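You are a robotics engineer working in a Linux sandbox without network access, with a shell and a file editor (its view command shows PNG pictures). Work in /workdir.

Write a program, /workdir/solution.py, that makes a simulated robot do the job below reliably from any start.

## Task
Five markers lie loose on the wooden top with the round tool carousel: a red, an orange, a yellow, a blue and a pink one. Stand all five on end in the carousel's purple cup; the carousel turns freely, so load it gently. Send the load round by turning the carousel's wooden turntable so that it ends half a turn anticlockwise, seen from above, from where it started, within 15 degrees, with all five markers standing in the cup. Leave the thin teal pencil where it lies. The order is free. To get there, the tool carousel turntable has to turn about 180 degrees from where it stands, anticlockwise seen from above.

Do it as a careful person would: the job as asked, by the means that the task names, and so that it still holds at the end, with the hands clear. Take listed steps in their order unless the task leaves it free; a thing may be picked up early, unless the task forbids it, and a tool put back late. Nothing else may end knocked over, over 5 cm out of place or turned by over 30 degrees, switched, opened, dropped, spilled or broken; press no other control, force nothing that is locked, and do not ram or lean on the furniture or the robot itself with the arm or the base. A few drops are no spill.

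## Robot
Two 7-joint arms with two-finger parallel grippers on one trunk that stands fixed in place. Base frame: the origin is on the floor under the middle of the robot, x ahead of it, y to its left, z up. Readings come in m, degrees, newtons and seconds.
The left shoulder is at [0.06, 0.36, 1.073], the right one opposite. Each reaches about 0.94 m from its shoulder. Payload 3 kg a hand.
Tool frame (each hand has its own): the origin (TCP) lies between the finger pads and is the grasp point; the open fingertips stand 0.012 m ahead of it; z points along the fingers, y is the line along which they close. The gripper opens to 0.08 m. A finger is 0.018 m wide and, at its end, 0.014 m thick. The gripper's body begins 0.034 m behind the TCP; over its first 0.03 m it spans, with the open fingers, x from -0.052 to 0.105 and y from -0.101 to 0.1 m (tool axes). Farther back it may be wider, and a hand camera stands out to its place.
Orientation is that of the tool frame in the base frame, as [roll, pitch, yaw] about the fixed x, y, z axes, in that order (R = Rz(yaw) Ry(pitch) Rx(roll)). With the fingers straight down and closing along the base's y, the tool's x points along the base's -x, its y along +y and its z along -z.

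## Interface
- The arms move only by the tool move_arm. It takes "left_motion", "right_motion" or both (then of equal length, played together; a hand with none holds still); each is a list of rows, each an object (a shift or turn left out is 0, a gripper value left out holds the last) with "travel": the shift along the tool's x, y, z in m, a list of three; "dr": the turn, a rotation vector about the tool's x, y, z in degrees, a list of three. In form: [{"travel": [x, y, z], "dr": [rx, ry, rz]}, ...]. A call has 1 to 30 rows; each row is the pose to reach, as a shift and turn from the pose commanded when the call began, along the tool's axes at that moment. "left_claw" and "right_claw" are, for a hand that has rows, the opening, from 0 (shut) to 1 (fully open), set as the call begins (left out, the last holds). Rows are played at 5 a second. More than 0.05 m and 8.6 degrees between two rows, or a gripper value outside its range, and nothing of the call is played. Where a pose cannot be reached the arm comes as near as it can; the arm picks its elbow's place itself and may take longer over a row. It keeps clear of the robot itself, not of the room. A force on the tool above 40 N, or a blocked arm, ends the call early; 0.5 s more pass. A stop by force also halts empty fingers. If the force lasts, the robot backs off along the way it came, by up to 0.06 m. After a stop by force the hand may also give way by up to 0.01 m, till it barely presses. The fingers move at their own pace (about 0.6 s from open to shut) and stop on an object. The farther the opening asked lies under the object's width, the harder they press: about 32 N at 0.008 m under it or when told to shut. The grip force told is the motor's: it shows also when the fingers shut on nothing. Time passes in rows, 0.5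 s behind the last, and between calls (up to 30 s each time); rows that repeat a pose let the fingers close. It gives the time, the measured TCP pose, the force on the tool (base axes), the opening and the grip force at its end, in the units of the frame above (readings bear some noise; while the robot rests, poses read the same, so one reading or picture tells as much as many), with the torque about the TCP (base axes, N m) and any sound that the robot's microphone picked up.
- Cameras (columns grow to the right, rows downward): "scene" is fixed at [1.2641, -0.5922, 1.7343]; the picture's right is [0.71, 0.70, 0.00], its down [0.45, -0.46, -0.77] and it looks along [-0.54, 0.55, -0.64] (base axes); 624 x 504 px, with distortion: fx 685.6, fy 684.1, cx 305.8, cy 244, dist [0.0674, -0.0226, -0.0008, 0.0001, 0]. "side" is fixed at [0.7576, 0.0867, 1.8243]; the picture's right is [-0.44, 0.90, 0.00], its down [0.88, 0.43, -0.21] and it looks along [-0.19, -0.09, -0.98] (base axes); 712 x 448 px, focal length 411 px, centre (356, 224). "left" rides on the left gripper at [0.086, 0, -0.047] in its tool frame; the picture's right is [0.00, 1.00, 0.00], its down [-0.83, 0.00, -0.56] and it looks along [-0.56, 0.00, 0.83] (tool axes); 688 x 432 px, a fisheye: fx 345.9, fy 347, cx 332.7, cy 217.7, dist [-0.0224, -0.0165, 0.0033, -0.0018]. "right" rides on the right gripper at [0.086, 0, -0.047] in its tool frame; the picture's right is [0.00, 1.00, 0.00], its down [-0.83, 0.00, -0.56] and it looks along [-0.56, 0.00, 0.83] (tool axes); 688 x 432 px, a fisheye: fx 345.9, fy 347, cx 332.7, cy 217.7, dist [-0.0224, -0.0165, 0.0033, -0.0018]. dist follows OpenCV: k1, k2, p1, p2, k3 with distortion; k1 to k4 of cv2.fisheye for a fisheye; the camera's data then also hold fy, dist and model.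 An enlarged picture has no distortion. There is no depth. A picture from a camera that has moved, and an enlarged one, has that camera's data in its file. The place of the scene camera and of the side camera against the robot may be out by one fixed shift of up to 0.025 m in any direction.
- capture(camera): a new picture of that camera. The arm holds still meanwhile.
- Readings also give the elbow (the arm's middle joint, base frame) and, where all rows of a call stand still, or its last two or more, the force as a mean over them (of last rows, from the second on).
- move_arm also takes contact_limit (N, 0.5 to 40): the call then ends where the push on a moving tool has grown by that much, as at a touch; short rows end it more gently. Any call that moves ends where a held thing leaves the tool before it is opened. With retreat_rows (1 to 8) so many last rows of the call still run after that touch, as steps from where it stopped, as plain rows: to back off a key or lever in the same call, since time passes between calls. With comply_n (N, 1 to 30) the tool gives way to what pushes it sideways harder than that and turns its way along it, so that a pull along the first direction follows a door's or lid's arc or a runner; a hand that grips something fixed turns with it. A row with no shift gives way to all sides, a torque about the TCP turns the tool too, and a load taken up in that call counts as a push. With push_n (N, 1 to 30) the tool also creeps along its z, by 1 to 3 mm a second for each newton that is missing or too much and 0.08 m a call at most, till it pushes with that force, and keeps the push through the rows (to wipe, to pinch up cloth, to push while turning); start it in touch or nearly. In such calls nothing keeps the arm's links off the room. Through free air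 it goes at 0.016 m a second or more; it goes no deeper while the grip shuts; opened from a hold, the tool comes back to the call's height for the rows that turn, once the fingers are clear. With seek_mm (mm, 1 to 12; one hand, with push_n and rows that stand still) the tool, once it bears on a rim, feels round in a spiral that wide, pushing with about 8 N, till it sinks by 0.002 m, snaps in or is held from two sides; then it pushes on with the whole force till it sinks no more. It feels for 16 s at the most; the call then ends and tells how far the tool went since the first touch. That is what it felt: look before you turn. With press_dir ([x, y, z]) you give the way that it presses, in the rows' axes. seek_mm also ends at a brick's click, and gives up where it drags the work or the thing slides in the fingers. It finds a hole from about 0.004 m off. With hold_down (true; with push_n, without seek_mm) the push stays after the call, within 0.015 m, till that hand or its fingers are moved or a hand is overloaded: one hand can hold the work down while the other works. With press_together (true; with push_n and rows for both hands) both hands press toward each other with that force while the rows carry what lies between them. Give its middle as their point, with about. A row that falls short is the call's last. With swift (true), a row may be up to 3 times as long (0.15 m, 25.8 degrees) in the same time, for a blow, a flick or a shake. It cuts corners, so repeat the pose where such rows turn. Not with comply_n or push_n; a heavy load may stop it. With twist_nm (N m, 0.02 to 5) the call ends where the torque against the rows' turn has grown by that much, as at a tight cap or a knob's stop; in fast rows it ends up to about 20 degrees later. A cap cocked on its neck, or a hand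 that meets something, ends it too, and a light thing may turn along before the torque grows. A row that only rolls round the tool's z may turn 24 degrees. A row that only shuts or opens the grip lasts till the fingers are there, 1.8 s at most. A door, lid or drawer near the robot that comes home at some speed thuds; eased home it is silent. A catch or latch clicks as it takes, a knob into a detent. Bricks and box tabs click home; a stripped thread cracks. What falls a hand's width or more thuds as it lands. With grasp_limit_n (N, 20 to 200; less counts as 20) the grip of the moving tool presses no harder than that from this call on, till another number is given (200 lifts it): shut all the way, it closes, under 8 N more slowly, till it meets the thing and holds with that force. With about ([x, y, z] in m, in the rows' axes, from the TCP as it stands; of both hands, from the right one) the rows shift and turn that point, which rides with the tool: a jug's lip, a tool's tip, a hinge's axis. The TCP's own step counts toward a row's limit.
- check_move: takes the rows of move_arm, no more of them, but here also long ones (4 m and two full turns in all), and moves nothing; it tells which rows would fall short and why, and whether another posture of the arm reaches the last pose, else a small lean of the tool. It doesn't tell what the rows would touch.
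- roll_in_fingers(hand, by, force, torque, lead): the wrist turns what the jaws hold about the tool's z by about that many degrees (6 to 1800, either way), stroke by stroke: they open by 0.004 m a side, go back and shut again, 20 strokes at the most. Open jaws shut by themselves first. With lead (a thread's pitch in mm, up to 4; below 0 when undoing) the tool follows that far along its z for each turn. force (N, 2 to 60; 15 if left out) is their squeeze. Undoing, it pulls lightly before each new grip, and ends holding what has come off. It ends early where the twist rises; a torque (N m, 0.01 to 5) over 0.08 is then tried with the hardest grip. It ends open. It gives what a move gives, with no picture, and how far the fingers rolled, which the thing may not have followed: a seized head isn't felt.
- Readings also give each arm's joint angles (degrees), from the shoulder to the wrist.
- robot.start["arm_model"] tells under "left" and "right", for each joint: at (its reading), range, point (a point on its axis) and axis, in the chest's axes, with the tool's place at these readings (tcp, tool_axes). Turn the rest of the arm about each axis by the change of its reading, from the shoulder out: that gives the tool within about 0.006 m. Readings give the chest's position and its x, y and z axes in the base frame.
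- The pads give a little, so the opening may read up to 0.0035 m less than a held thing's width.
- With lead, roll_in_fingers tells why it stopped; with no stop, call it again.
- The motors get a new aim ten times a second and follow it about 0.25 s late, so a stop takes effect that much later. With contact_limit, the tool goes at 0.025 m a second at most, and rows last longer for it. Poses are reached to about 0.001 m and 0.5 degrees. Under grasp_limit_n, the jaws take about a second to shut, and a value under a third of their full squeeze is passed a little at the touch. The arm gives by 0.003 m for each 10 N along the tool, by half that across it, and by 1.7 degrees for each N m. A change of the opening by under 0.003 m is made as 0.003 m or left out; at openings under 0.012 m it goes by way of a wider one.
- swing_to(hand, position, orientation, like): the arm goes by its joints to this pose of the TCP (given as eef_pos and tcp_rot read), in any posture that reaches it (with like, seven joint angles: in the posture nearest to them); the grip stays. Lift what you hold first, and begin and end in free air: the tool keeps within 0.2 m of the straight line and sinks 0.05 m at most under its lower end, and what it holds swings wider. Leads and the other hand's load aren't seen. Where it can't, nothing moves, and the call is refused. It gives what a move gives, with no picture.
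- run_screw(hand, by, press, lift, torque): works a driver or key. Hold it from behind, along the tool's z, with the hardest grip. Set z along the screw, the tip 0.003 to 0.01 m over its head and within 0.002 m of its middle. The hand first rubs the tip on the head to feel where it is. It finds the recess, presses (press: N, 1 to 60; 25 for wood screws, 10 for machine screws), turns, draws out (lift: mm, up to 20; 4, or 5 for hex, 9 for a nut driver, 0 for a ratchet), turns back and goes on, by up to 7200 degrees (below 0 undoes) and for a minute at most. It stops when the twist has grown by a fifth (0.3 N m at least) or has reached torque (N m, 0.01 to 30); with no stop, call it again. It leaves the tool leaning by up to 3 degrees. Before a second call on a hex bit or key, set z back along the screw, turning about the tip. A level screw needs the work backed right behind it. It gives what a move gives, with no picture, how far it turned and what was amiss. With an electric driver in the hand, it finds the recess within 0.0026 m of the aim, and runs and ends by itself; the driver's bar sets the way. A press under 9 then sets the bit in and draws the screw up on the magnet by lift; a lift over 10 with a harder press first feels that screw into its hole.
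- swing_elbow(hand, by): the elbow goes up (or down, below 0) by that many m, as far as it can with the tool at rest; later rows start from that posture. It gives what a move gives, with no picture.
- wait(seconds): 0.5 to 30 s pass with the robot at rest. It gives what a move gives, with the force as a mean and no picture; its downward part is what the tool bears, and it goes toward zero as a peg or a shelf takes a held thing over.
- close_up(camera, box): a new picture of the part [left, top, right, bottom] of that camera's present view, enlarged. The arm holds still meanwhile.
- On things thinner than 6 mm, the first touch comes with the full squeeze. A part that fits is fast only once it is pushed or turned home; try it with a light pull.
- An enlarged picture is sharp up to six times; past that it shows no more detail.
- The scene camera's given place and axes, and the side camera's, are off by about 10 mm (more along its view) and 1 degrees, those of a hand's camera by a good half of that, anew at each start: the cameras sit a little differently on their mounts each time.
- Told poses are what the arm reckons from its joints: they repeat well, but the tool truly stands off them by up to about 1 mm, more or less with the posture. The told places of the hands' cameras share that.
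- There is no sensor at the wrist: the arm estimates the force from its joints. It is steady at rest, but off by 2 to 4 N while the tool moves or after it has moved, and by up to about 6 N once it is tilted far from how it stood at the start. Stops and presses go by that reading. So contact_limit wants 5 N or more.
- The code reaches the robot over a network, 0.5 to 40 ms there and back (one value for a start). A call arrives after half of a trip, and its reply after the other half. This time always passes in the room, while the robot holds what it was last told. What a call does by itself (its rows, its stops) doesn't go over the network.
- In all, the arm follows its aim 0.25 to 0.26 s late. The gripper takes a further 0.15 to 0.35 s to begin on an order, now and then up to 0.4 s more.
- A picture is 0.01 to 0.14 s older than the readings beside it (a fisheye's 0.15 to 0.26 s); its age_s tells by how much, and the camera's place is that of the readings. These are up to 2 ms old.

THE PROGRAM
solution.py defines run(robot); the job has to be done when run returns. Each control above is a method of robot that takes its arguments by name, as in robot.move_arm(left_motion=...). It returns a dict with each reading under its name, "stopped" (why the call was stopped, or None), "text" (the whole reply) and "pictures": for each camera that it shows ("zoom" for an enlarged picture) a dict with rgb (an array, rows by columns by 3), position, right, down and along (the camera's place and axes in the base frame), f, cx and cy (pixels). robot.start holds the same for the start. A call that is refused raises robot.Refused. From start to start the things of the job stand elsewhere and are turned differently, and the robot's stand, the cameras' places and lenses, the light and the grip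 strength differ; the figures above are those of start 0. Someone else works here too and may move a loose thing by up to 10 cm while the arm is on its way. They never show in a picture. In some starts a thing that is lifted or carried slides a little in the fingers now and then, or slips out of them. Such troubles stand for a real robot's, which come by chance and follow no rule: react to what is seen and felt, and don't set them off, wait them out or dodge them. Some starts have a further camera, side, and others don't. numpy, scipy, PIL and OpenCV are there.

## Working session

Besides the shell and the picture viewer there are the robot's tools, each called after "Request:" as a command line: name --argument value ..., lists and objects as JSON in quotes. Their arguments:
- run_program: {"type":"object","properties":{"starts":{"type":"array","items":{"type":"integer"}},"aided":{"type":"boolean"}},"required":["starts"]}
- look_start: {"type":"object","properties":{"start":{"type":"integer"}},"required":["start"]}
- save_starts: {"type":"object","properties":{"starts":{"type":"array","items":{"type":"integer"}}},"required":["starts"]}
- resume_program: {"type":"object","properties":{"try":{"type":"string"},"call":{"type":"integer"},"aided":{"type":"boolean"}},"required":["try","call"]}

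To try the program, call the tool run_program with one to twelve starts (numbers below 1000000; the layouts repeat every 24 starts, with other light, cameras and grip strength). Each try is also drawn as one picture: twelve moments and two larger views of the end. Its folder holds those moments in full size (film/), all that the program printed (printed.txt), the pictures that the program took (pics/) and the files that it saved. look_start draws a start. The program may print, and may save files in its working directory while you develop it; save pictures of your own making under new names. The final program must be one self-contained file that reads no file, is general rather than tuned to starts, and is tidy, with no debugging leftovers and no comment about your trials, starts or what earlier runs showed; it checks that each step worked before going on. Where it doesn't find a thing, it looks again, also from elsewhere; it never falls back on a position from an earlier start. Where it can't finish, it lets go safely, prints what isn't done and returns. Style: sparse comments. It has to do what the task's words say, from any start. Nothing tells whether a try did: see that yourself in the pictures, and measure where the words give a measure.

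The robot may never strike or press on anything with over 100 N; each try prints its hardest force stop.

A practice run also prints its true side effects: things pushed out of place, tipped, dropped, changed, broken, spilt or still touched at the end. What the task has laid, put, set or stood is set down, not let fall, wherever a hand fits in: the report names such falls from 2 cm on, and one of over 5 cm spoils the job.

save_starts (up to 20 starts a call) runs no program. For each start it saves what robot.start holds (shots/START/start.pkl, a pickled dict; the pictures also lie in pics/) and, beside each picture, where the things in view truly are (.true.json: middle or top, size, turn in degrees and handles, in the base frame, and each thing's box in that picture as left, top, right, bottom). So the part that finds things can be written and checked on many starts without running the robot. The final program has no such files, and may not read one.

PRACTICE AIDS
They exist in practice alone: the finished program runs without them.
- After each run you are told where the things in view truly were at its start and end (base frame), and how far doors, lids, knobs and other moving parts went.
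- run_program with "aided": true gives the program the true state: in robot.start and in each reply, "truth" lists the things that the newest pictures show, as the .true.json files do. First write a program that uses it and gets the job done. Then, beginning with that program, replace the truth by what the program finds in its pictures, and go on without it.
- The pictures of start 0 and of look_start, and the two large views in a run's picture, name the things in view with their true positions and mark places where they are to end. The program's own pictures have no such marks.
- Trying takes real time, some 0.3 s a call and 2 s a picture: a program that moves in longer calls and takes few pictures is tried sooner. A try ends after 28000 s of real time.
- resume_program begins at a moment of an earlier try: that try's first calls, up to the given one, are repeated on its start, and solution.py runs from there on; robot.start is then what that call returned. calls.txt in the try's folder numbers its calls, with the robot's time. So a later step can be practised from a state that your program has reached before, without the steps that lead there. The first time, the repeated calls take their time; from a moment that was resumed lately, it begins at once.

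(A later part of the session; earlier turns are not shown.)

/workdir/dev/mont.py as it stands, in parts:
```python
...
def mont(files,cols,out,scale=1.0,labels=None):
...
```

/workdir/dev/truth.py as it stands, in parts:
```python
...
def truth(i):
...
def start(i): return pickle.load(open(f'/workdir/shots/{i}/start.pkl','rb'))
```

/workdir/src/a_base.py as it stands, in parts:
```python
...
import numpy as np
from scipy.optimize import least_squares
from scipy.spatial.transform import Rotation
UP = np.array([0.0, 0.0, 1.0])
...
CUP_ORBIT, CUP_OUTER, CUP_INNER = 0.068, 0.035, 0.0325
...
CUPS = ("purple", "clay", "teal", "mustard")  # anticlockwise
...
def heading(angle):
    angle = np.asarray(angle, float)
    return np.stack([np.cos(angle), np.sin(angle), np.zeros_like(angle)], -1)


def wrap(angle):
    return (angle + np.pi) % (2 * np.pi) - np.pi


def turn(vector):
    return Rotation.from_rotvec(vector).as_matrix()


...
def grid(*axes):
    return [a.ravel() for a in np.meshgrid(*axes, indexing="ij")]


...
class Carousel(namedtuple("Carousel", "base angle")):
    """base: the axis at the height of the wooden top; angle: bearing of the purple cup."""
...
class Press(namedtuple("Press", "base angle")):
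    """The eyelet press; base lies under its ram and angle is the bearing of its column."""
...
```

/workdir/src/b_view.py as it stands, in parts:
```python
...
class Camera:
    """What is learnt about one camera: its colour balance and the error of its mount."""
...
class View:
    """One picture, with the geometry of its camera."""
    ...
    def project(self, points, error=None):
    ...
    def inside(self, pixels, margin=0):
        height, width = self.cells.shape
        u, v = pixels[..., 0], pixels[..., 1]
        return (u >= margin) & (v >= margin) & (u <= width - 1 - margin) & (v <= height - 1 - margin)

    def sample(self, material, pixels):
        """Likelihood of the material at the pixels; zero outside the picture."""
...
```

```bash
cd /workdir && cat src/d_hands.py src/x_aided.py dev/mont.py dev/lib.py dev/truth.py dev/t_plan.py
```

```text
from c_plan import *  # DEV


class Hands:
    """Moves the two arms and keeps the latest readings."""

    def __init__(self, robot):
        self.robot, self.state = robot, robot.start
        self.arms = [Arm(name, robot.start) for name in ("right", "left")]
        self.aims = {}

    def read(self, arm, what):
        return self.state[f"{arm.name}_{what}"]

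    def joints(self, arm):
        return np.radians(self.read(arm, "joint angles"))

    def width(self, arm):
        return self.read(arm, "gripper_width")

    def pose(self, arm):
        rot = Rotation.from_euler("xyz", self.read(arm, "tcp_rot"), degrees=True).as_matrix()
        return rot, np.array(self.read(arm, "eef_pos"))

    def note(self, arm, reply, rot, pos):
        """Keeps the readings and tells whether the hand got to the pose."""
        self.state = reply
        print(f"   {arm.name[0]} t={reply['t']} stop={reply['stopped']} err={1000 * (self.pose(arm)[1] - pos).round(4)} F={self.read(arm, 'force')} w={self.width(arm)}")  # DEV
        now, tcp = self.pose(arm)
        there = not reply["stopped"] and size(tcp - pos) < 0.004 and size(turn_between(now, rot)) < 0.04
        self.aims[arm.name] = (rot, pos) if there else (now, tcp)
        return there

    def swing(self, arm, q):
        rot, pos = (a[0] for a in arm.forward(q[None])[:2])
        angles = Rotation.from_matrix(rot).as_euler("xyz", degrees=True)
        try:
            reply = self.robot.swing_to(hand=arm.name, position=pos.tolist(), orientation=angles.tolist(),
                                        like=np.degrees(q).tolist())
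        except self.robot.Refused as error:  # DEV
            print("   refused", error, np.degrees(q).round(), self.read(arm, "joint angles"))  # DEV
            return False  # DEV
        except self.robot.Refused:
            return False
        there = self.note(arm, reply, rot, pos)
        if np.abs(self.joints(arm) - q).max() > 0.1: print("   posture", np.degrees(self.joints(arm) - q).round())  # DEV
        return there

    def glide(self, arm, rot, pos, step=0.025, opening=None, **options):
        """Moves the hand straight to a pose, easing in and out."""
        rot0, pos0 = self.aims.get(arm.name) or self.pose(arm)
        travel, spin = (pos - pos0) @ rot0, np.degrees(turn_between(rot0, rot)) @ rot0
        count = int(min(29, max(size(travel) / step, size(spin) / 7))) + 1
        rows = [{"travel": (travel * s).tolist(), "dr": (spin * s).tolist()} for s in np.arange(1, count + 1) / count]
        if opening is not None:
            options[f"{arm.name}_claw"] = opening / 0.08
        return self.note(arm, self.robot.move_arm(**{f"{arm.name}_motion": rows}, **options), rot, pos)

    def shift(self, arm, way, **options):
        rot, pos = self.aims.get(arm.name) or self.pose(arm)
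        return self.glide(arm, rot, pos + way, **options)

    def grip(self, arm, opening, force=200):
        self.state = self.robot.move_arm(**{f"{arm.name}_motion": [{}] * 4, f"{arm.name}_claw": opening / 0.08},
                                         grasp_limit_n=force)
        print(f"   grip {opening} -> {self.width(arm)} {self.read(arm, 'gripper_force')} F={self.read(arm, 'force')} {self.state['stopped']}")  # DEV
        return self.width(arm)
from d_hands import *  # DEV
import pickle
def run(robot):
    H=Hands(robot); st=robot.start
    th=st['truth']
    tt=[t for t in th if 'turntable' in t['name']][0]
    base=np.array([*tt['pivot'][:2],0.85]); h=np.array(tt['handles'][0])-base
    car=Carousel(base,np.radians(round(np.degrees(np.arctan2(h[1],h[0])-0.75*np.pi))))
    ms=sorted([t for t in th if t['name']=='marker'],key=lambda t:-np.array(t['centre'])@heading(car.angle))
    rods={c:Rod(np.array([*t['centre'][:2],0.8555]),heading(np.radians(t['yaw']))) for c,t in zip(COLOURS,ms)}
    ram=np.array([t for t in th if 'ram' in t['name']][0]['centre']); ram[2]=0.85
    press=Press(ram,car.angle+np.pi/2)
    fixed=np.vstack([car.spheres(),press.spheres()])
    main,other=H.arms if base[0]<0.75 else H.arms[::-1]
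    q=other.reach(np.diag([-1.,1,-1])[None],np.array([[0.35,0.5*np.sign(other.shoulder[1]),1.25]]))[0][0]
    H.swing(other,q)
    standing=[]
    def show():
        r=robot.capture(camera='side')
        for t in r['truth']:
            if t['name']=='marker' and t['centre'][2]>0.87: print('     ',((np.array(t['centre'])-car.cup())*1000).round(),t['yaw'],t['tilt'],t['foot_top_z'],t['size'])
            if 'turntable' in t['name']: print('      turn',t['now'])
    def zoom():
        c=st['pictures']['scene']; d=car.cup()+UP*0.1-c['position']; u=c['cx']+c['f']*(d@c['right'])/(d@c['along']); v=c['cy']+c['f']*(d@c['down'])/(d@c['along']); h=c['f']*0.13/size(d)
        robot.close_up(camera='scene',box=[int(max(0,u-h)),int(max(0,v-h)),int(u+h),int(v+h)])
    while rods:
        slots=find_slots(car,standing); best=None
        rooms={c:Room(0.85,np.vstack([fixed]+[rod_spheres(r) for k,r in rods.items() if k!=c]+[rod_spheres(r) for r in standing])) for c in rods}
        gs=sorted([(g,c) for c in rods for g in find_grasps(rooms[c],[main],rods[c],[0.015,0.025]) if g.cost<1.5],key=lambda x:x[0].cost)
        for g,c in gs[:4]:
            ps=find_placings(rooms[c],g.arm,g.held,slots)
            if ps and (best is None or g.cost+ps[0].cost<best[0]): best=(g.cost+ps[0].cost,c,g,ps[0],rooms[c])
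        if not best: break
        _,c,g,p,room=best
        print(c,g.held,g.cost,p.cost,'plan',((p.rod.centre-car.cup())*1000).round(),np.degrees(np.arccos(-p.rod.axis[2])).round())
        for q in room.route(main,H.joints(main),g.q_above,0.04): H.swing(main,q)
        H.grip(main,g.opening)
        robot.capture(camera=main.name)
        H.glide(main,g.rot,g.pos+UP*0.012)
        H.glide(main,g.rot,g.pos,contact_limit=8)
        H.grip(main,0)
        robot.capture(camera=main.name)
        H.shift(main,UP*HOVER)
        for q in room.route(main,H.joints(main),p.q_above,0.012,g.held): H.swing(main,q)
        robot.capture(camera=main.name); show(); R,P=H.pose(main); print('   expect',((P+R@g.held.centre-car.cup())*1000).round())
        H.glide(main,p.rot,p.pos,contact_limit=8)
        robot.capture(camera=main.name); show()
        H.grip(main,RELEASED)
        H.shift(main,-0.03*p.rot[:,2],step=0.01)
        H.shift(main,UP*0.08)
        robot.capture(camera=main.name);zoom(); show()
        del rods[c]; standing.append(p.rod)
    robot.wait(seconds=30); show(); zoom()
import cv2,numpy as np,sys,os
def mont(files,cols,out,scale=1.0,labels=None):
    ims=[]
    for i,f in enumerate(files):
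        im=cv2.imread(f) if isinstance(f,str) else f
        if im is None: im=np.zeros((100,100,3),np.uint8)
        im=cv2.resize(im,None,fx=scale,fy=scale,interpolation=cv2.INTER_AREA if scale<1 else cv2.INTER_CUBIC)
        if labels: cv2.putText(im,str(labels[i]),(5,20),0,0.6,(0,255,255),2)
        ims.append(im)
    h=max(i.shape[0] for i in ims);w=max(i.shape[1] for i in ims)
    rows=(len(ims)+cols-1)//cols
    M=np.zeros((h*rows,w*cols,3),np.uint8)
    for i,im in enumerate(ims):
        M[i//cols*h:i//cols*h+im.shape[0],i%cols*w:i%cols*w+im.shape[1]]=im
    cv2.imwrite(out,M)
import numpy as np, cv2, json, pickle
from scipy.spatial.transform import Rotation as Rot
def project(c,P):
    P=np.asarray(P,float); d=P-np.asarray(c['position'])
    x,y,z=d@np.asarray(c['right']),d@np.asarray(c['down']),d@np.asarray(c['along'])
    k=c.get('dist'); m=c.get('model')
    if m=='fisheye':
        r=np.hypot(x,y)+1e-12; t=np.arctan2(r,z); s=t*(1+k[0]*t**2+k[1]*t**4+k[2]*t**6+k[3]*t**8)/r
        a,b=x*s,y*s
    else:
        a,b=x/z,y/z
        if k is not None:
            r=a*a+b*b; s=1+k[0]*r+k[1]*r*r+k[4]*r**3
            a,b=a*s+2*k[2]*a*b+k[3]*(r+2*a*a), b*s+k[2]*(r+2*b*b)+2*k[3]*a*b
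    return np.stack([c['cx']+c['f']*a,c['cy']+c.get('fy',c['f'])*b],-1)
def load(p):
    c=json.load(open(p.replace('.png','.json'))); c={k:(np.array(v) if isinstance(v,list) else v) for k,v in c.items()}
    c['rgb']=cv2.imread(p)[...,::-1].copy(); return c
def poly(im,uv,col,closed=False,s=1):
    cv2.polylines(im,[np.round(((uv+.5)*s-.5)*16).astype(np.int32)],closed,col,1,cv2.LINE_AA,4)
import json,glob,pickle,sys
sys.path.insert(0,'/workdir/src')
from a_base import *
def things(i):
    th={}
    for f in sorted(glob.glob(f'/workdir/shots/{i}/pics/*.true.json')):
        for t in json.load(open(f))['things']: th[(t['name'],tuple(t.get('centre',t.get('top'))))]=t
    return list(th.values())
def truth(i):
    th=things(i)+things(i%24)
    tt=[t for t in th if 'turntable' in t['name']][0]
    base=np.array([*tt['pivot'][:2],0.85]); h=np.array(tt['handles'][0])-base
    car=Carousel(base,np.radians(round(np.degrees(np.arctan2(h[1],h[0])-0.75*np.pi))))
    ms={tuple(t['centre']):t for t in th if t['name']=='marker'}.values()
    ms=sorted(ms,key=lambda t:-np.array(t['centre'])@heading(car.angle))
    rods={c:Rod(np.array([*t['centre'][:2],0.8555]),heading(np.radians(t['yaw']))) for c,t in zip(COLOURS,ms)}
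    f=heading(car.angle+np.pi/2); l=heading(car.angle+np.pi)
    ram=np.array([t for t in th if 'ram' in t['name']][0]['centre']); ram[2]=0.85
    pencil=Rod(base+0.4*f+0.042*l+UP*0.0035,f)
    return car,rods,Press(ram,car.angle+np.pi/2),pencil
def start(i): return pickle.load(open(f'/workdir/shots/{i}/start.pkl','rb'))
from truth import *
from c_plan import *
import time
def tag(g): return f"{g.arm.name[0]}{'B' if g.held.axis[0]>0 else 'A'}{np.degrees(np.arcsin(g.held.axis[2])):.0f}"
for i in map(int,sys.argv[1:]):
    st=start(i); car,rods,press,pencil=truth(i); arms=[Arm(h,st) for h in('right','left')]
    standing=[]; t0=time.time(); out=[]
    fixed=np.vstack([car.spheres(),press.spheres(),rod_spheres(pencil,0.004)])
    outline=np.array([e for r in rods.values() for e in ends(r)]+[*ring(car.base,DISC_RADIUS,0,8)[:,:3],press.base])[:,:2]
    slots=find_slots(car,standing)
    main=min(arms,key=lambda a:min([p.cost for p in find_placings(Room(.85,fixed),a,BEST_HOLD,slots)]+[99]))
    while rods and len(out)<12:
        slots=find_slots(car,standing); best=None
        rooms={c:Room(0.85,np.vstack([fixed]+[rod_spheres(r) for k,r in rods.items() if k!=c]+[rod_spheres(r) for r in standing])) for c in rods}
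        gs=sorted([(g,c) for c in rods for g in find_grasps(rooms[c],[main],rods[c],[0.015,0.025]) if g.cost<1.0],key=lambda x:x[0].cost)
        for g,c in gs[:4]:
            ps=find_placings(rooms[c],g.arm,g.held,slots)
            if ps and (best is None or g.cost+ps[0].cost<best[0]): best=(g.cost+ps[0].cost,c,g,ps[0],rooms[c])
        if best:
            _,c,g,p,room=best
            rt=room.route(g.arm,g.q_above,p.q_above,0.012,g.held)
            out.append(f"{c[:2]}:{tag(g)} {g.cost:.1f}/{p.cost:.1f} r{len(rt) if rt else 'X'}")
            del rods[c]; standing.append(p.rod); continue
        done=False
        for skews in ((0,),(-40,-20,20,40)):
          gs=sorted([(g,c) for c in rods for g in find_grasps(rooms[c],arms,rods[c],[0.069,0.045,0.03,0.015,0.093,0.11,0.123],False,skews)],key=lambda x:x[0].cost+0.3*(x[0].arm is not main))
          spots={}
          for g,c in gs[:8]:
            if c not in spots: spots[c]=find_spots(rooms[c],main,outline)
            ps=find_layings(rooms[c],g.arm,g.held,spots[c],Rod(rods[c].centre,g.rot@g.held.axis))
            if ps:
                rt=rooms[c].route(g.arm,g.q_above,ps[0].q_above,0.012,g.held)
                out.append(f"[{c[:2]}:{tag(g)}{'S' if len(skews)>1 else ''} {g.cost:.1f}/{ps[0].cost:.1f} r{len(rt) if rt else 'X'}]"); rods[c]=ps[0].rod; done=True; break
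          if done: break
        if not done: out.append(f'STUCK {list(rods)} {len(gs)}'); break
    print(i,f'{time.time()-t0:.0f}s',' '.join(out),flush=True)
```

```bash
cd /workdir && export OMP_NUM_THREADS=1 OPENBLAS_NUM_THREADS=1 && cd dev && python3 -c "
from mont import *
fs=[f'/workdir/shots/{i}/pics/000_{c}.png' for i in (0,2,11) for c in ('scene','side','left','right')]
mont(fs,4,'m0.png',0.7)
"; ls /workdir/shots/0/pics /workdir/runs/003_start0/pics /workdir/runs/006_start8/pics | head -120; cat /workdir/shots/0/pics/000_scene.true.json | head -c 3500
```

```text
/workdir/runs/003_start0/pics:
000_left.json
000_left.png
000_right.json
000_right.png
000_scene.json
000_scene.png
000_side.json
000_side.png
001_zoom.json
001_zoom.png
002_zoom.json
002_zoom.png
007_right.json
007_right.png
010_right.json
010_right.png
012_right.json
012_right.png
015_right.json
015_right.png
018_right.json
018_right.png
019_zoom.json
019_zoom.png
020_scene.json
020_scene.png

/workdir/runs/006_start8/pics:
000_left.json
000_left.png
000_right.json
000_right.png
000_scene.json
000_scene.png
000_side.json
000_side.png
005_right.json
005_right.png
010_right.json
010_right.png
013_right.json
013_right.png
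014_side.json
014_side.png
017_right.json
017_right.png
018_side.json
018_side.png
022_right.json
022_right.png
023_zoom.json
023_zoom.png
024_side.json
024_side.png
028_right.json
028_right.png
033_right.json
033_right.png
037_right.json
037_right.png
038_side.json
038_side.png
041_right.json
041_right.png
042_side.json
042_side.png
046_right.json
046_right.png
047_zoom.json
047_zoom.png
048_side.json
048_side.png
052_right.json
052_right.png
057_right.json
057_right.png
062_right.json
062_right.png
063_side.json
063_side.png
066_right.json
066_right.png
067_side.json
067_side.png
071_right.json
071_right.png
072_zoom.json
072_zoom.png
073_side.json
073_side.png
077_right.json
077_right.png
082_right.json
082_right.png
090_right.json
090_right.png
091_side.json
091_side.png
094_right.json
094_right.png
095_side.json
095_side.png
099_right.json
099_right.png
100_zoom.json
100_zoom.png
101_side.json
101_side.png
105_right.json
105_right.png
109_right.json
109_right.png
118_right.json
118_right.png
119_side.json
119_side.png
122_right.json
122_right.png
123_side.json
{"time_s": 0.0, "things": [{"name": "marker", "centre": [0.669, -0.154, 0.856], "size": [0.138, 0.013, 0.011], "yaw": -167.0, "tilt": 0, "foot_top_z": [0.85, 0.861], "box": [203, 339, 274, 380]}, {"name": "empty carousel cup", "top": [0.544, -0.06, 0.88], "size": [0.046, 0.046], "yaw": 0.0}, {"name": "marker", "centre": [0.787, -0.054, 0.856], "size": [0.138, 0.013, 0.011], "yaw": -13.0, "tilt": 0, "foot_top_z": [0.85, 0.861], "box": [307, 336, 359, 397]}, {"name": "marker", "centre": [0.789, 0.022, 0.856], "size": [0.138, 0.013, 0.011], "yaw": -23.0, "tilt": 0, "foot_top_z": [0.85, 0.861], "box": [343, 311, 384, 373]}, {"name": "marker", "centre": [0.741, 0.108, 0.856], "size": [0.138, 0.013, 0.011], "yaw": -179.0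, "tilt": 0, "foot_top_z": [0.85, 0.861], "box": [343, 280, 407, 323]}, {"name": "marker", "centre": [0.872, 0.172, 0.856], "size": [0.138, 0.013, 0.011], "yaw": -23.0, "tilt": 0, "foot_top_z": [0.85, 0.861], "box": [433, 292, 480, 351]}, {"name": "tool carousel turntable", "centre": [0.545, 0.009, 0.892], "handles": [[0.619, 0.083, 0.91]], "moves": "turns", "axis": [0.0, 0.0, 1.0], "pivot": [0.544, 0.008, 0.87], "now": 0.0, "shut_open": [0.0, 360.0], "box": [195, 176, 322, 317]}, {"name": "eyelet press lever", "centre": [0.809, 0.314, 1.143], "handles": [[0.816, 0.314, 1.2]], "moves": "turns", "axis": [0.0, -1.0, 0.0], "pivot": [0.79, 0.314, 1.01], "now": -0.0, "shut_open": [0.0, 80.0], "box": [466, 77, 527, 206]}, {"name": "eyelet press ram", "centre": [0.77, 0.35, 0.968], "moves": "slides", "axis": [0.0, 0.0, -1.0], "now": -0.0, "shut_open": [-0.001, 0.036], "box": [467, 204, 478, 222]}, {"name": "leather tag", "centre": [0.66, 0.475, 0.851], "size": [0.06, 0.044, 0.003], "yaw": -91.0, "tilt": 0, "foot_top_z": [0.85, 0.853], "box": [440, 188, 467, 209]}, {"name": "leather tag", "centre": [0.725, 0.475, 0.851], "size": [0.06, 0.044, 0.003], "yaw": -92.0, "tilt": 0, "foot_top_z": [0.85, 0.853], "box": [465, 208, 493, 223]}, {"name": "leather tag", "centre": [0.79, 0.476, 0.851], "size": [0.06, 0.044, 0.003], "yaw": -92.0, "tilt": 0, "foot_top_z": [0.85, 0.853], "box": [491, 219, 502, 231]}]}
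```

View /workdir/dev/m0.png

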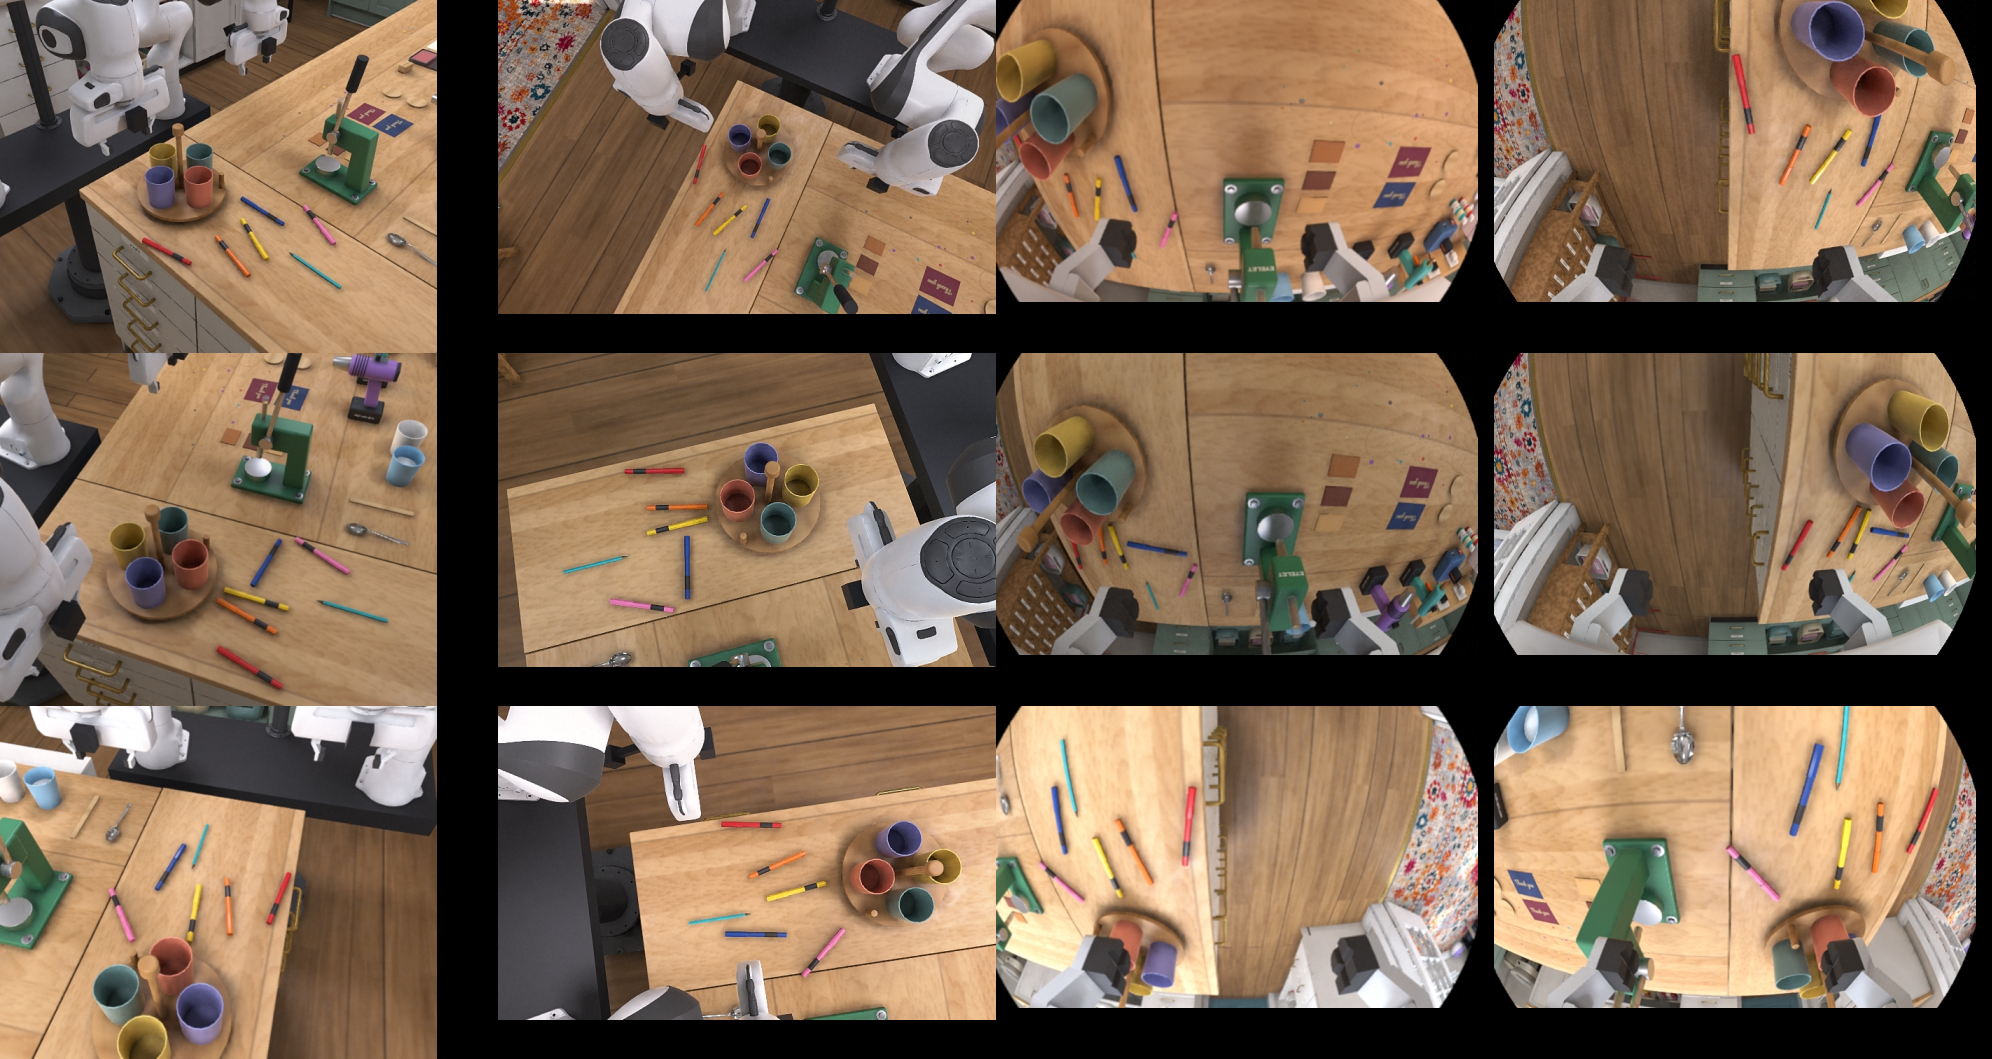

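```bash
cd /workdir && export OMP_NUM_THREADS=1 OPENBLAS_NUM_THREADS=1 && cat > src/b_find.py <<'EOF'
from b_view import *  # DEV


def support(views, material, points):
    """Mean likelihood of the material at the points, over the views that hold them."""
    total = count = 0.0
    for view in views:
        pixels = view.project(points)
        total, count = total + view.sample(material, pixels), count + view.inside(pixels)
    return total / (count + 0.5)


def spot_carousel(views):
    """Rough place of the carousel, where the four cup colours stand in their order, and how sure that is."""
    step = 0.0135
    axes = np.arange(0.15, 1.2, step), np.arange(-0.65, 0.65, step), np.arange(0.6, 1.05, 0.02)
    points = np.stack(grid(*axes), -1)
    shape = [len(a) for a in axes]
    votes = [np.log(0.03 + ndimage.uniform_filter(support(views, cup, points + UP * 0.08).reshape(shape), (5, 5, 1)))
             for cup in CUPS]
    best = (-np.inf, None)
    for angle in np.radians(range(0, 360, 12)):
        shifts = np.rint(-CUP_ORBIT * heading(angle + np.arange(4) * np.pi / 2) / step).astype(int)
        score = sum(np.roll(vote, shift, (0, 1, 2)) for vote, shift in zip(votes, shifts)) / 4
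        if score.max() > best[0]:
            best = score.max(), Carousel(points[score.argmax()], angle)
    return best[1], np.exp(best[0])


def climb(score, start, spread, rounds=10, count=120):
    """Maximises score over parameter vectors by drawing round the best ones so far."""
    rng = np.random.default_rng(1)
    elite = np.atleast_2d(start)
    draws = rng.normal(size=(count, elite.shape[1])) * spread
    for _ in range(rounds):
        pool = np.vstack([elite, elite[rng.integers(len(elite), size=count)] + draws])
        values = score(pool)
        order = np.argsort(-values)[:count // 8]
        elite, spread = pool[order], spread * 0.62
        draws = (0.45 * rng.normal(size=(count, len(elite))) @ (elite - elite.mean(0)) / np.sqrt(len(elite))
                 + rng.normal(size=draws.shape) * spread * 0.5)
    return elite[0], values[order[0]]


def find_press(views, level):
    """The green eyelet press, or None."""
    body = np.vstack([np.stack(grid([-0.025, 0.02, 0.06, 0.105], [-0.04, 0.04], [0.01]), -1),
                      np.stack(grid([0.065, 0.095], [-0.015, 0.015], [0.04, 0.08, 0.12, 0.17]), -1),
                      np.stack(grid([0.0, 0.03], [-0.015, 0.015], [0.14, 0.17]), -1)])

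    def score(p):
        points = np.c_[p[:, :2], np.full(len(p), level)][:, None] + body @ turn(UP * -p[:, 2:])
        return support(views, "green", points).mean(1)

    guesses = np.stack(grid(np.arange(0.2, 1.2, 0.03), np.arange(-0.7, 0.7, 0.03), np.radians(range(0, 360, 30))), -1)
    best, value = climb(score, guesses[np.argsort(-score(guesses))[:30]], np.array([0.015, 0.015, 0.25]))
    print("press", value)  # DEV
    return Press(np.array([*best[:2], level]), best[2]) if value > 0.15 else None
EOF
sed -i 's/^from scipy.optimize import least_squares/from scipy import ndimage/' src/a_base.py
cat > dev/t_coarse.py <<'EOF'
from truth import *
from b_find import *
import time,io,contextlib
for i in range(40):
    st=start(i); car,rods,press,pencil=truth(i); out=f'{i:2d}'
    for names in (('scene','side','left','right'),('scene','left','right')):
        t=time.time()
        vs=[View(Camera(n,st['pictures'][n]),st['pictures'][n]) for n in names]
        c,s=spot_carousel(vs)
        f=io.StringIO()
        with contextlib.redirect_stdout(f): p=find_press(vs,c.base[2])
        out+=f" | {((c.base-car.base)*1000).round()} {np.degrees(wrap(c.angle-car.angle)):.0f} s={s:.2f} P{float(f.getvalue().split()[1]):.2f} "+(f"{((p.base-press.base)[:2]*1000).round()} {np.degrees(wrap(p.angle-press.angle)):.0f}" if p else 'none')
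    print(out,f'{time.time()-t:.1f}s',flush=True)
EOF
cd dev && python3 t_coarse.py
```

```text
 0 | [-2. 17. 10.] -6 s=0.61 P0.68 [ 9. 14.] -10 | [-2. 17. 30.] -6 s=0.60 P0.62 [ -0. -14.] 13 0.6s
 1 | [ -7. -10.  10.] -6 s=0.58 P0.40 [-31. -15.] 2 | [-21. -37.  10.] -6 s=0.51 P0.56 [-37. -11.] -1 0.6s
 2 | [ -6. -10.  30.] -6 s=0.62 P0.56 [-9. -5.] -2 | [-6.  3. 10.] -6 s=0.62 P0.61 [-8. -6.] 14 0.5s
 3 | [-1. -1. 10.] 6 s=0.62 P0.66 [19. 20.] -21 | [-1. 13. 10.] -6 s=0.62 P0.62 [17.  9.] -5 0.6s
 4 | [ -5. -14.  10.] -6 s=0.46 P0.64 [-22.  -4.] -8 | [  9.  -1. -10.] -6 s=0.39 P0.63 [-10.   3.] -2 0.8s
 5 | [-12.  10.  10.] -6 s=0.55 P0.57 [ 54. -44.] 46 | [ 1. 23. 10.] -6 s=0.55 P0.56 [ 52. -57.] 61 0.6s
 6 | [ -3. -10.  10.] 6 s=0.60 P0.64 [6. 5.] -12 | [ -3. -24.  10.] 6 s=0.60 P0.62 [-6. -7.] -11 0.6s
 7 | [-13.   3.  30.] -6 s=0.64 P0.55 [-3. -6.] -8 | [-13.   3.  30.] -6 s=0.63 P0.45 [124. -93.] 114 0.5s
 8 | [  1. -14.  30.] -6 s=0.58 P0.56 [-5. -8.] -12 | [  1. -14.  30.] -6 s=0.54 P0.50 [ 95. -97.] 86 0.6s
 9 | [ -6. -14.  10.] 6 s=0.56 P0.65 [ 1. 10.] -0 | [-101.  -82. -130.] 6 s=0.56 P0.48 [ 82. -10.] 54 0.6s
10 | [-32.   9.  10.] 6 s=0.58 P0.61 [-11. -13.] -1 | [-127.  -45. -110.] 6 s=0.55 P0.51 [80. -6.] 40 0.6s
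11 | [19.  2. 10.] 6 s=0.49 P0.61 [-31.  41.] 42 | [32.  2. 10.] -6 s=0.44 P0.62 [-30.  58.] 50 0.5s
12 | [-6. -1. 30.] 6 s=0.57 P0.61 [ -4. -16.] -3 | [-6. 26. 10.] 6 s=0.59 P0.62 [18.  2.] -2 0.6s
13 | [-7. -1. 30.] 6 s=0.62 P0.52 [ 2. -9.] 7 | [-7. -1. 30.] 6 s=0.61 P0.49 [  7. -10.] 5 0.6s
14 | [-0. -1. 10.] -6 s=0.63 P0.53 [17.  8.] 1 | [-0. -1. 10.] -6 s=0.66 P0.53 [16.  8.] 0 0.5s
15 | [ 3. -5. 10.] -6 s=0.63 P0.66 [1. 9.] -5 | [ 3.  9. 10.] -6 s=0.64 P0.63 [ 1. 10.] -5 0.5s
16 | [-8. -5. 30.] -6 s=0.59 P0.60 [-10.  -8.] -2 | [-22.   9.  30.] -6 s=0.60 P0.57 [-11.  -5.] -3 0.5s
17 | [-13.   3.  10.] -6 s=0.55 P0.66 [-24. -12.] 11 | [-13. -10.  10.] -6 s=0.51 P0.66 [-24. -12.] 11 0.5s
18 | [ 6. 13. 30.] -6 s=0.52 P0.50 [ 77. -33.] 75 | [ -8.  40. -10.] -6 s=0.52 P0.61 [23. 61.] -12 0.5s
19 | [ 5. -5. 10.] 6 s=0.64 P0.63 [21. -6.] 4 | [ 5. -5. 10.] 6 s=0.62 P0.64 [20. -7.] 6 0.6s
20 | [  8. -10.  30.] 6 s=0.47 P0.55 [ 40. -72.] 59 | [ -6.  17. -10.] -6 s=0.50 P0.65 [ 3. -3.] -1 0.6s
21 | [-3. -3. 30.] 6 s=0.57 P0.58 [ -6. -15.] 2 | [-3. -3. 10.] 6 s=0.59 P0.54 [87. 33.] -117 0.6s
22 | [ 1. 15. 10.] 6 s=0.48 P0.59 [-10.  14.] 15 | [-13.  15.  10.] 6 s=0.43 P0.60 [-11.  15.] 16 0.4s
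23 | [-13.  26.  10.] 6 s=0.59 P0.60 [-10.  24.] -16 | [-13.  26.  10.] 6 s=0.53 P0.57 [-2.  7.] 1 0.5s
24 | [-16. -10.  30.] 6 s=0.60 P0.59 [-22. -32.] -4 | [-16. -10.  30.] 6 s=0.58 P0.62 [-31. -24.] -26 0.5s
25 | [-7.  3. 10.] -6 s=0.55 P0.59 [-9. -9.] 2 | [-7.  3. 10.] -6 s=0.62 P0.60 [-10.  -9.] 0 0.5s
26 | [ -6. -10.  30.] 6 s=0.63 P0.61 [ 1. -5.] -6 | [ -6. -10.  30.] 6 s=0.63 P0.52 [ 51. -75.] 82 0.5s
27 | [-1. 13. 10.] -6 s=0.64 P0.68 [2. 6.] 7 | [-1. 13. 10.] -6 s=0.63 P0.60 [4. 7.] -5 0.5s
28 | [-5. 13. 10.] -6 s=0.66 P0.66 [17.  0.] -0 | [-5. 13. 10.] -6 s=0.66 P0.64 [  2. -12.] 14 0.5s
29 | [-12.  -4.  10.] -6 s=0.63 P0.68 [ 1. -4.] -12 | [-12.  -4.  10.] -6 s=0.62 P0.58 [ 4. 15.] -26 0.6s
30 | [-3.  3. 10.] 6 s=0.61 P0.65 [5. 4.] -0 | [-3.  3. 10.] 6 s=0.61 P0.59 [-9. -3.] 20 0.5s
31 | [-13.   3.  30.] -6 s=0.60 P0.56 [ 64. -70.] 89 | [-13.   3.  30.] -6 s=0.59 P0.47 [ -1. -46.] 25 0.5s
32 | [14. -1. 50.] -6 s=0.52 P0.33 [ 33. -18.] 24 | [-13.  40.  10.] -6 s=0.50 P0.56 [-3.  6.] -5 0.5s
33 | [ 7. -1. 30.] 6 s=0.40 P0.54 [-8. -4.] 4 | [561. 647.  90.] -54 s=0.17 P0.42 [90.  9.] -171 0.5s
34 | [-5.  9. 10.] -6 s=0.49 P0.37 [27.  2.] 16 | [-5. 22. 10.] -6 s=0.27 P0.57 [30.  6.] -0 0.5s
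35 | [ 5.  2. 10.] 6 s=0.50 P0.75 [-20.   2.] 1 | [ 5.  2. 10.] 6 s=0.44 P0.65 [-18.  -1.] -1 0.6s
36 | [ 21.  -1. -10.] -6 s=0.46 P0.41 [59. 92.] -58 | [-262.  323. -230.] -6 s=0.36 P0.39 [-76. 409.] 84 0.5s
37 | [-7. 13. 10.] -6 s=0.65 P0.49 [-8.  8.] -7 | [-7. 13. 10.] -6 s=0.63 P0.61 [-8.  7.] -4 0.5s
38 | [ -0. -14.  30.] 6 s=0.54 P0.60 [-4. -6.] 1 | [-0. 13. 10.] -6 s=0.55 P0.60 [-7. 10.] -5 0.5s
39 | [-11.  -5.  30.] 6 s=0.60 P0.57 [ 54. -46.] 67 | [ 3. -5. 30.] 6 s=0.60 P0.54 [-6. -2.] -23 0.5s
```

```bash
cd /workdir && export OMP_NUM_THREADS=1 OPENBLAS_NUM_THREADS=1 && cd dev && python3 -c "
from truth import *
for i in range(40):
    st=start(i); car,rods,press,pencil=truth(i)
    print(i,st['left_eef_pos'],np.round(st['left_tcp_rot']),st['right_eef_pos'],np.round(st['right_tcp_rot']),car.base[:2],press.base[:2],np.round(st['chest position'],3), st['pictures']['scene']['position'].round(2))
" | head -42; python3 -c "
from mont import *
import glob
fs=['/workdir/runs/003_start0/pics/%s.png'%n for n in ('007_right','010_right','012_right','015_right','018_right','019_zoom')]
mont(fs,3,'m0.png',0.9)"
```

```text
0 [0.5327, 0.2971, 1.1263] [180.   0. 180.] [0.6186, -0.1838, 1.1774] [-180.    0. -180.] [0.544 0.008] [0.77 0.35] [-0.    -0.     1.073] [ 1.26 -0.59  1.73]
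1 [0.6307, 0.284, 1.1859] [-180.    0.  180.] [0.6587, -0.1895, 1.0941] [180.   0. 180.] [0.495 0.008] [0.72 0.35] [ 0.    -0.     1.073] [0.89 0.36 1.66]
2 [0.5297, 0.2622, 1.1764] [180.   0. 180.] [0.5909, -0.2707, 1.1389] [180.   0. 180.] [0.602 0.008] [0.72 0.35] [-0.     0.     1.073] [ 0.86 -0.44  1.7 ]
3 [0.468, 0.2131, 1.1458] [180.   0. 180.] [0.5561, -0.258, 1.1846] [-180.    0. -180.] [ 0.597 -0.042] [0.72 0.3 ] [-0.    -0.     1.073] [ 1.05 -0.79  1.74]
4 [0.5457, 0.2588, 1.1035] [180.  -0. 180.] [0.6461, -0.2174, 1.1554] [180.   0. 180.] [ 0.533 -0.042] [0.72 0.3 ] [-0.     0.     1.073] [ 1.09 -0.51  1.91]
5 [0.6132, 0.2887, 1.1846] [180.   0. 180.] [0.5875, -0.1767, 1.1771] [ 180.    0. -180.] [ 0.5   -0.012] [0.77 0.3 ] [-0.     0.     1.073] [ 1.2  -0.72  1.57]
6 [0.4839, 0.1834, 1.1077] [180.   0. 180.] [0.5249, -0.2132, 1.1116] [180.   0. 180.] [0.491 0.008] [0.72 0.35] [-0.     0.     1.073] [0.98 0.48 1.93]
7 [0.501, 0.1948, 1.1435] [-180.    0.  180.] [0.6175, -0.2379, 1.144] [-180.    0.  180.] [0.541 0.008] [0.72 0.35] [0.    0.    1.073] [ 1.02 -0.43  1.52]
8 [0.6324, 0.2003, 1.0947] [180.   0. 180.] [0.5025, -0.2874, 1.1059] [180.   0. 180.] [ 0.406 -0.042] [0.72 0.3 ] [-0.     0.     1.073] [ 1.07 -0.62  1.72]
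9 [0.5393, 0.2763, 1.1404] [-180.    0. -180.] [0.6106, -0.3, 1.1348] [180.   0. 180.] [ 0.386 -0.042] [0.72 0.3 ] [-0.    -0.     1.073] [0.81 0.26 1.68]
10 [0.6023, 0.2205, 1.1999] [-180.    0.  180.] [0.4885, -0.3151, 1.1135] [-180.    0.  180.] [ 0.358 -0.092] [0.72 0.25] [-0.     0.     1.073] [0.86 0.26 1.59]
11 [0.5043, 0.165, 1.1519] [-180.    0. -180.] [0.5578, -0.2523, 1.1205] [180.   0. 180.] [ 0.901 -0.058] [ 0.78 -0.4 ] [-0.     0.     1.073] [1.13 0.09 1.59]
12 [0.6363, 0.1913, 1.1503] [180.   0. 180.] [0.505, -0.2517, 1.1576] [-180.    0.  180.] [ 0.48  -0.042] [0.72 0.3 ] [-0.    -0.     1.073] [ 0.83 -0.62  1.45]
13 [0.6034, 0.2913, 1.1239] [-180.    0.  180.] [0.5075, -0.2059, 1.1041] [180.   0. 180.] [ 0.522 -0.042] [0.72 0.3 ] [-0.    -0.     1.073] [ 0.95 -0.39  1.47]
14 [0.5499, 0.2443, 1.1803] [180.   0. 180.] [0.4819, -0.1848, 1.1127] [ 180.    0. -180.] [ 0.515 -0.042] [0.72 0.3 ] [-0.    -0.     1.073] [ 0.86 -0.51  1.57]
15 [0.5055, 0.1101, 1.1357] [-180.    0.  180.] [0.58, -0.3577, 1.1149] [-180.   -0.  180.] [ 0.485 -0.092] [0.72 0.25] [-0.     0.     1.073] [ 0.9  -0.38  1.64]
16 [0.5563, 0.1555, 1.1404] [-180.    0. -180.] [0.4666, -0.2492, 1.1973] [180.   0. 180.] [ 0.55  -0.092] [0.77 0.25] [-0.     0.     1.073] [ 0.99 -0.39  1.59]
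17 [0.5769, 0.2957, 1.1846] [-180.    0.  180.] [0.6473, -0.1814, 1.1011] [-180.    0. -180.] [0.501 0.008] [0.72 0.35] [ 0.    -0.     1.073] [1.2  0.65 1.69]
18 [0.6706, 0.1884, 1.1103] [180.   0. 180.] [0.558, -0.2051, 1.1958] [-180.    0.  180.] [ 0.482 -0.042] [0.72 0.3 ] [ 0.    -0.     1.073] [ 1.31 -0.73  2.14]
19 [0.6043, 0.2497, 1.1305] [180.   0. 180.] [0.5915, -0.3183, 1.1184] [180.   0. 180.] [ 0.564 -0.092] [0.72 0.25] [ 0.    -0.     1.073] [1.28 0.62 2.25]
20 [0.5753, 0.3362, 1.101] [180.  -0. 180.] [0.5614, -0.1604, 1.1682] [180.   0. 180.] [0.48  0.008] [0.72 0.35] [ 0.    -0.     1.073] [ 0.78 -0.47  1.54]
21 [0.517, 0.1471, 1.1063] [-180.    0.  180.] [0.4665, -0.2214, 1.1132] [-180.    0.  180.] [ 0.45 -0.08] [0.72 0.3 ] [-0.     0.     1.073] [ 0.9  -0.37  1.56]
22 [0.5556, 0.2016, 1.132] [ 180.    0. -180.] [0.5411, -0.2719, 1.1342] [ 180.    0. -180.] [ 0.865 -0.058] [ 0.78 -0.4 ] [0.    0.    1.073] [ 1.1  -0.21  1.56]
23 [0.5044, 0.1643, 1.1125] [ 180.    0. -180.] [0.5817, -0.3141, 1.1729] [ 180.    0. -180.] [ 0.366 -0.042] [0.72 0.3 ] [ 0.    -0.     1.073] [ 0.93 -0.18  1.6 ]
24 [0.4764, 0.2018, 1.1055] [180.   0. 180.] [0.5389, -0.1735, 1.1665] [180.   0. 180.] [0.544 0.008] [0.77 0.35] [-0.     0.     1.073] [ 1.05 -0.39  1.6 ]
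25 [0.509, 0.1966, 1.1308] [-180.    0. -180.] [0.4943, -0.1487, 1.1355] [-180.   -0. -180.] [0.495 0.008] [0.72 0.35] [-0.     0.     1.073] [ 0.94 -0.54  1.44]
26 [0.5561, 0.2849, 1.1292] [180.   0. 180.] [0.601, -0.2097, 1.1772] [-180.   -0.  180.] [0.602 0.008] [0.72 0.35] [-0.    -0.     1.073] [ 1.04 -0.46  1.54]
27 [0.6476, 0.2263, 1.144] [-180.    0.  180.] [0.5135, -0.2364, 1.1199] [-180.    0. -180.] [ 0.597 -0.042] [0.72 0.3 ] [-0.    -0.     1.073] [ 1.36 -0.52  1.74]
28 [0.4821, 0.2381, 1.1348] [-180.    0.  180.] [0.493, -0.2479, 1.1049] [-180.    0.  180.] [ 0.533 -0.042] [0.72 0.3 ] [0.    0.    1.073] [ 1.11 -0.55  1.91]
29 [0.4979, 0.1833, 1.1103] [-180.    0.  180.] [0.6497, -0.2055, 1.1933] [ 180.    0. -180.] [ 0.5   -0.012] [0.77 0.3 ] [ 0.    -0.     1.073] [0.87 0.34 1.67]
30 [0.5334, 0.2337, 1.1732] [180.  -0. 180.] [0.5431, -0.2575, 1.1073] [180.   0. 180.] [0.491 0.008] [0.72 0.35] [-0.     0.     1.073] [ 0.99 -0.41  1.51]
31 [0.6132, 0.2325, 1.1132] [-180.    0. -180.] [0.6196, -0.2655, 1.1746] [-180.    0.  180.] [0.541 0.008] [0.72 0.35] [-0.    -0.     1.073] [ 0.98 -0.53  1.44]
32 [0.646, 0.2095, 1.1649] [-180.    0.  180.] [0.5353, -0.2215, 1.1797] [-180.    0. -180.] [ 0.406 -0.042] [0.72 0.3 ] [0.    0.    1.073] [ 0.77 -0.52  1.47]
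33 [0.5456, 0.1691, 1.1548] [180.   0. 180.] [0.5492, -0.2174, 1.0982] [180.   0. 180.] [ 0.386 -0.042] [0.72 0.3 ] [-0.     0.     1.073] [1.02 0.46 1.9 ]
34 [0.4942, 0.1375, 1.1385] [180.   0. 180.] [0.621, -0.3059, 1.1471] [-180.    0.  180.] [ 0.358 -0.092] [0.72 0.25] [ 0.    -0.     1.073] [0.78 0.41 1.53]
35 [0.6277, 0.1571, 1.1179] [-180.    0.  180.] [0.5371, -0.3801, 1.186] [-180.    0.  180.] [ 0.901 -0.058] [ 0.78 -0.4 ] [ 0.    -0.     1.073] [1.1  0.07 1.65]
36 [0.6012, 0.1843, 1.1256] [ 180.    0. -180.] [0.6526, -0.2488, 1.1176] [-180.    0.  180.] [ 0.48  -0.042] [0.72 0.3 ] [-0.     0.     1.073] [ 1.18 -0.78  1.6 ]
37 [0.5176, 0.2329, 1.1916] [180.   0. 180.] [0.5188, -0.2858, 1.1532] [-180.    0.  180.] [ 0.522 -0.042] [0.72 0.3 ] [-0.     0.     1.073] [ 0.89 -0.39  1.58]
38 [0.5368, 0.2362, 1.1001] [-180.    0.  180.] [0.5704, -0.2504, 1.1225] [ 180.    0. -180.] [ 0.515 -0.042] [0.72 0.3 ] [ 0.    -0.     1.073] [ 0.85 -0.38  1.68]
39 [0.6593, 0.1329, 1.1932] [-180.    0.  180.] [0.4767, -0.2204, 1.1167] [-180.    0. -180.] [ 0.485 -0.092] [0.72 0.25] [-0.     0.     1.073] [ 0.9  -0.58  1.46]
```

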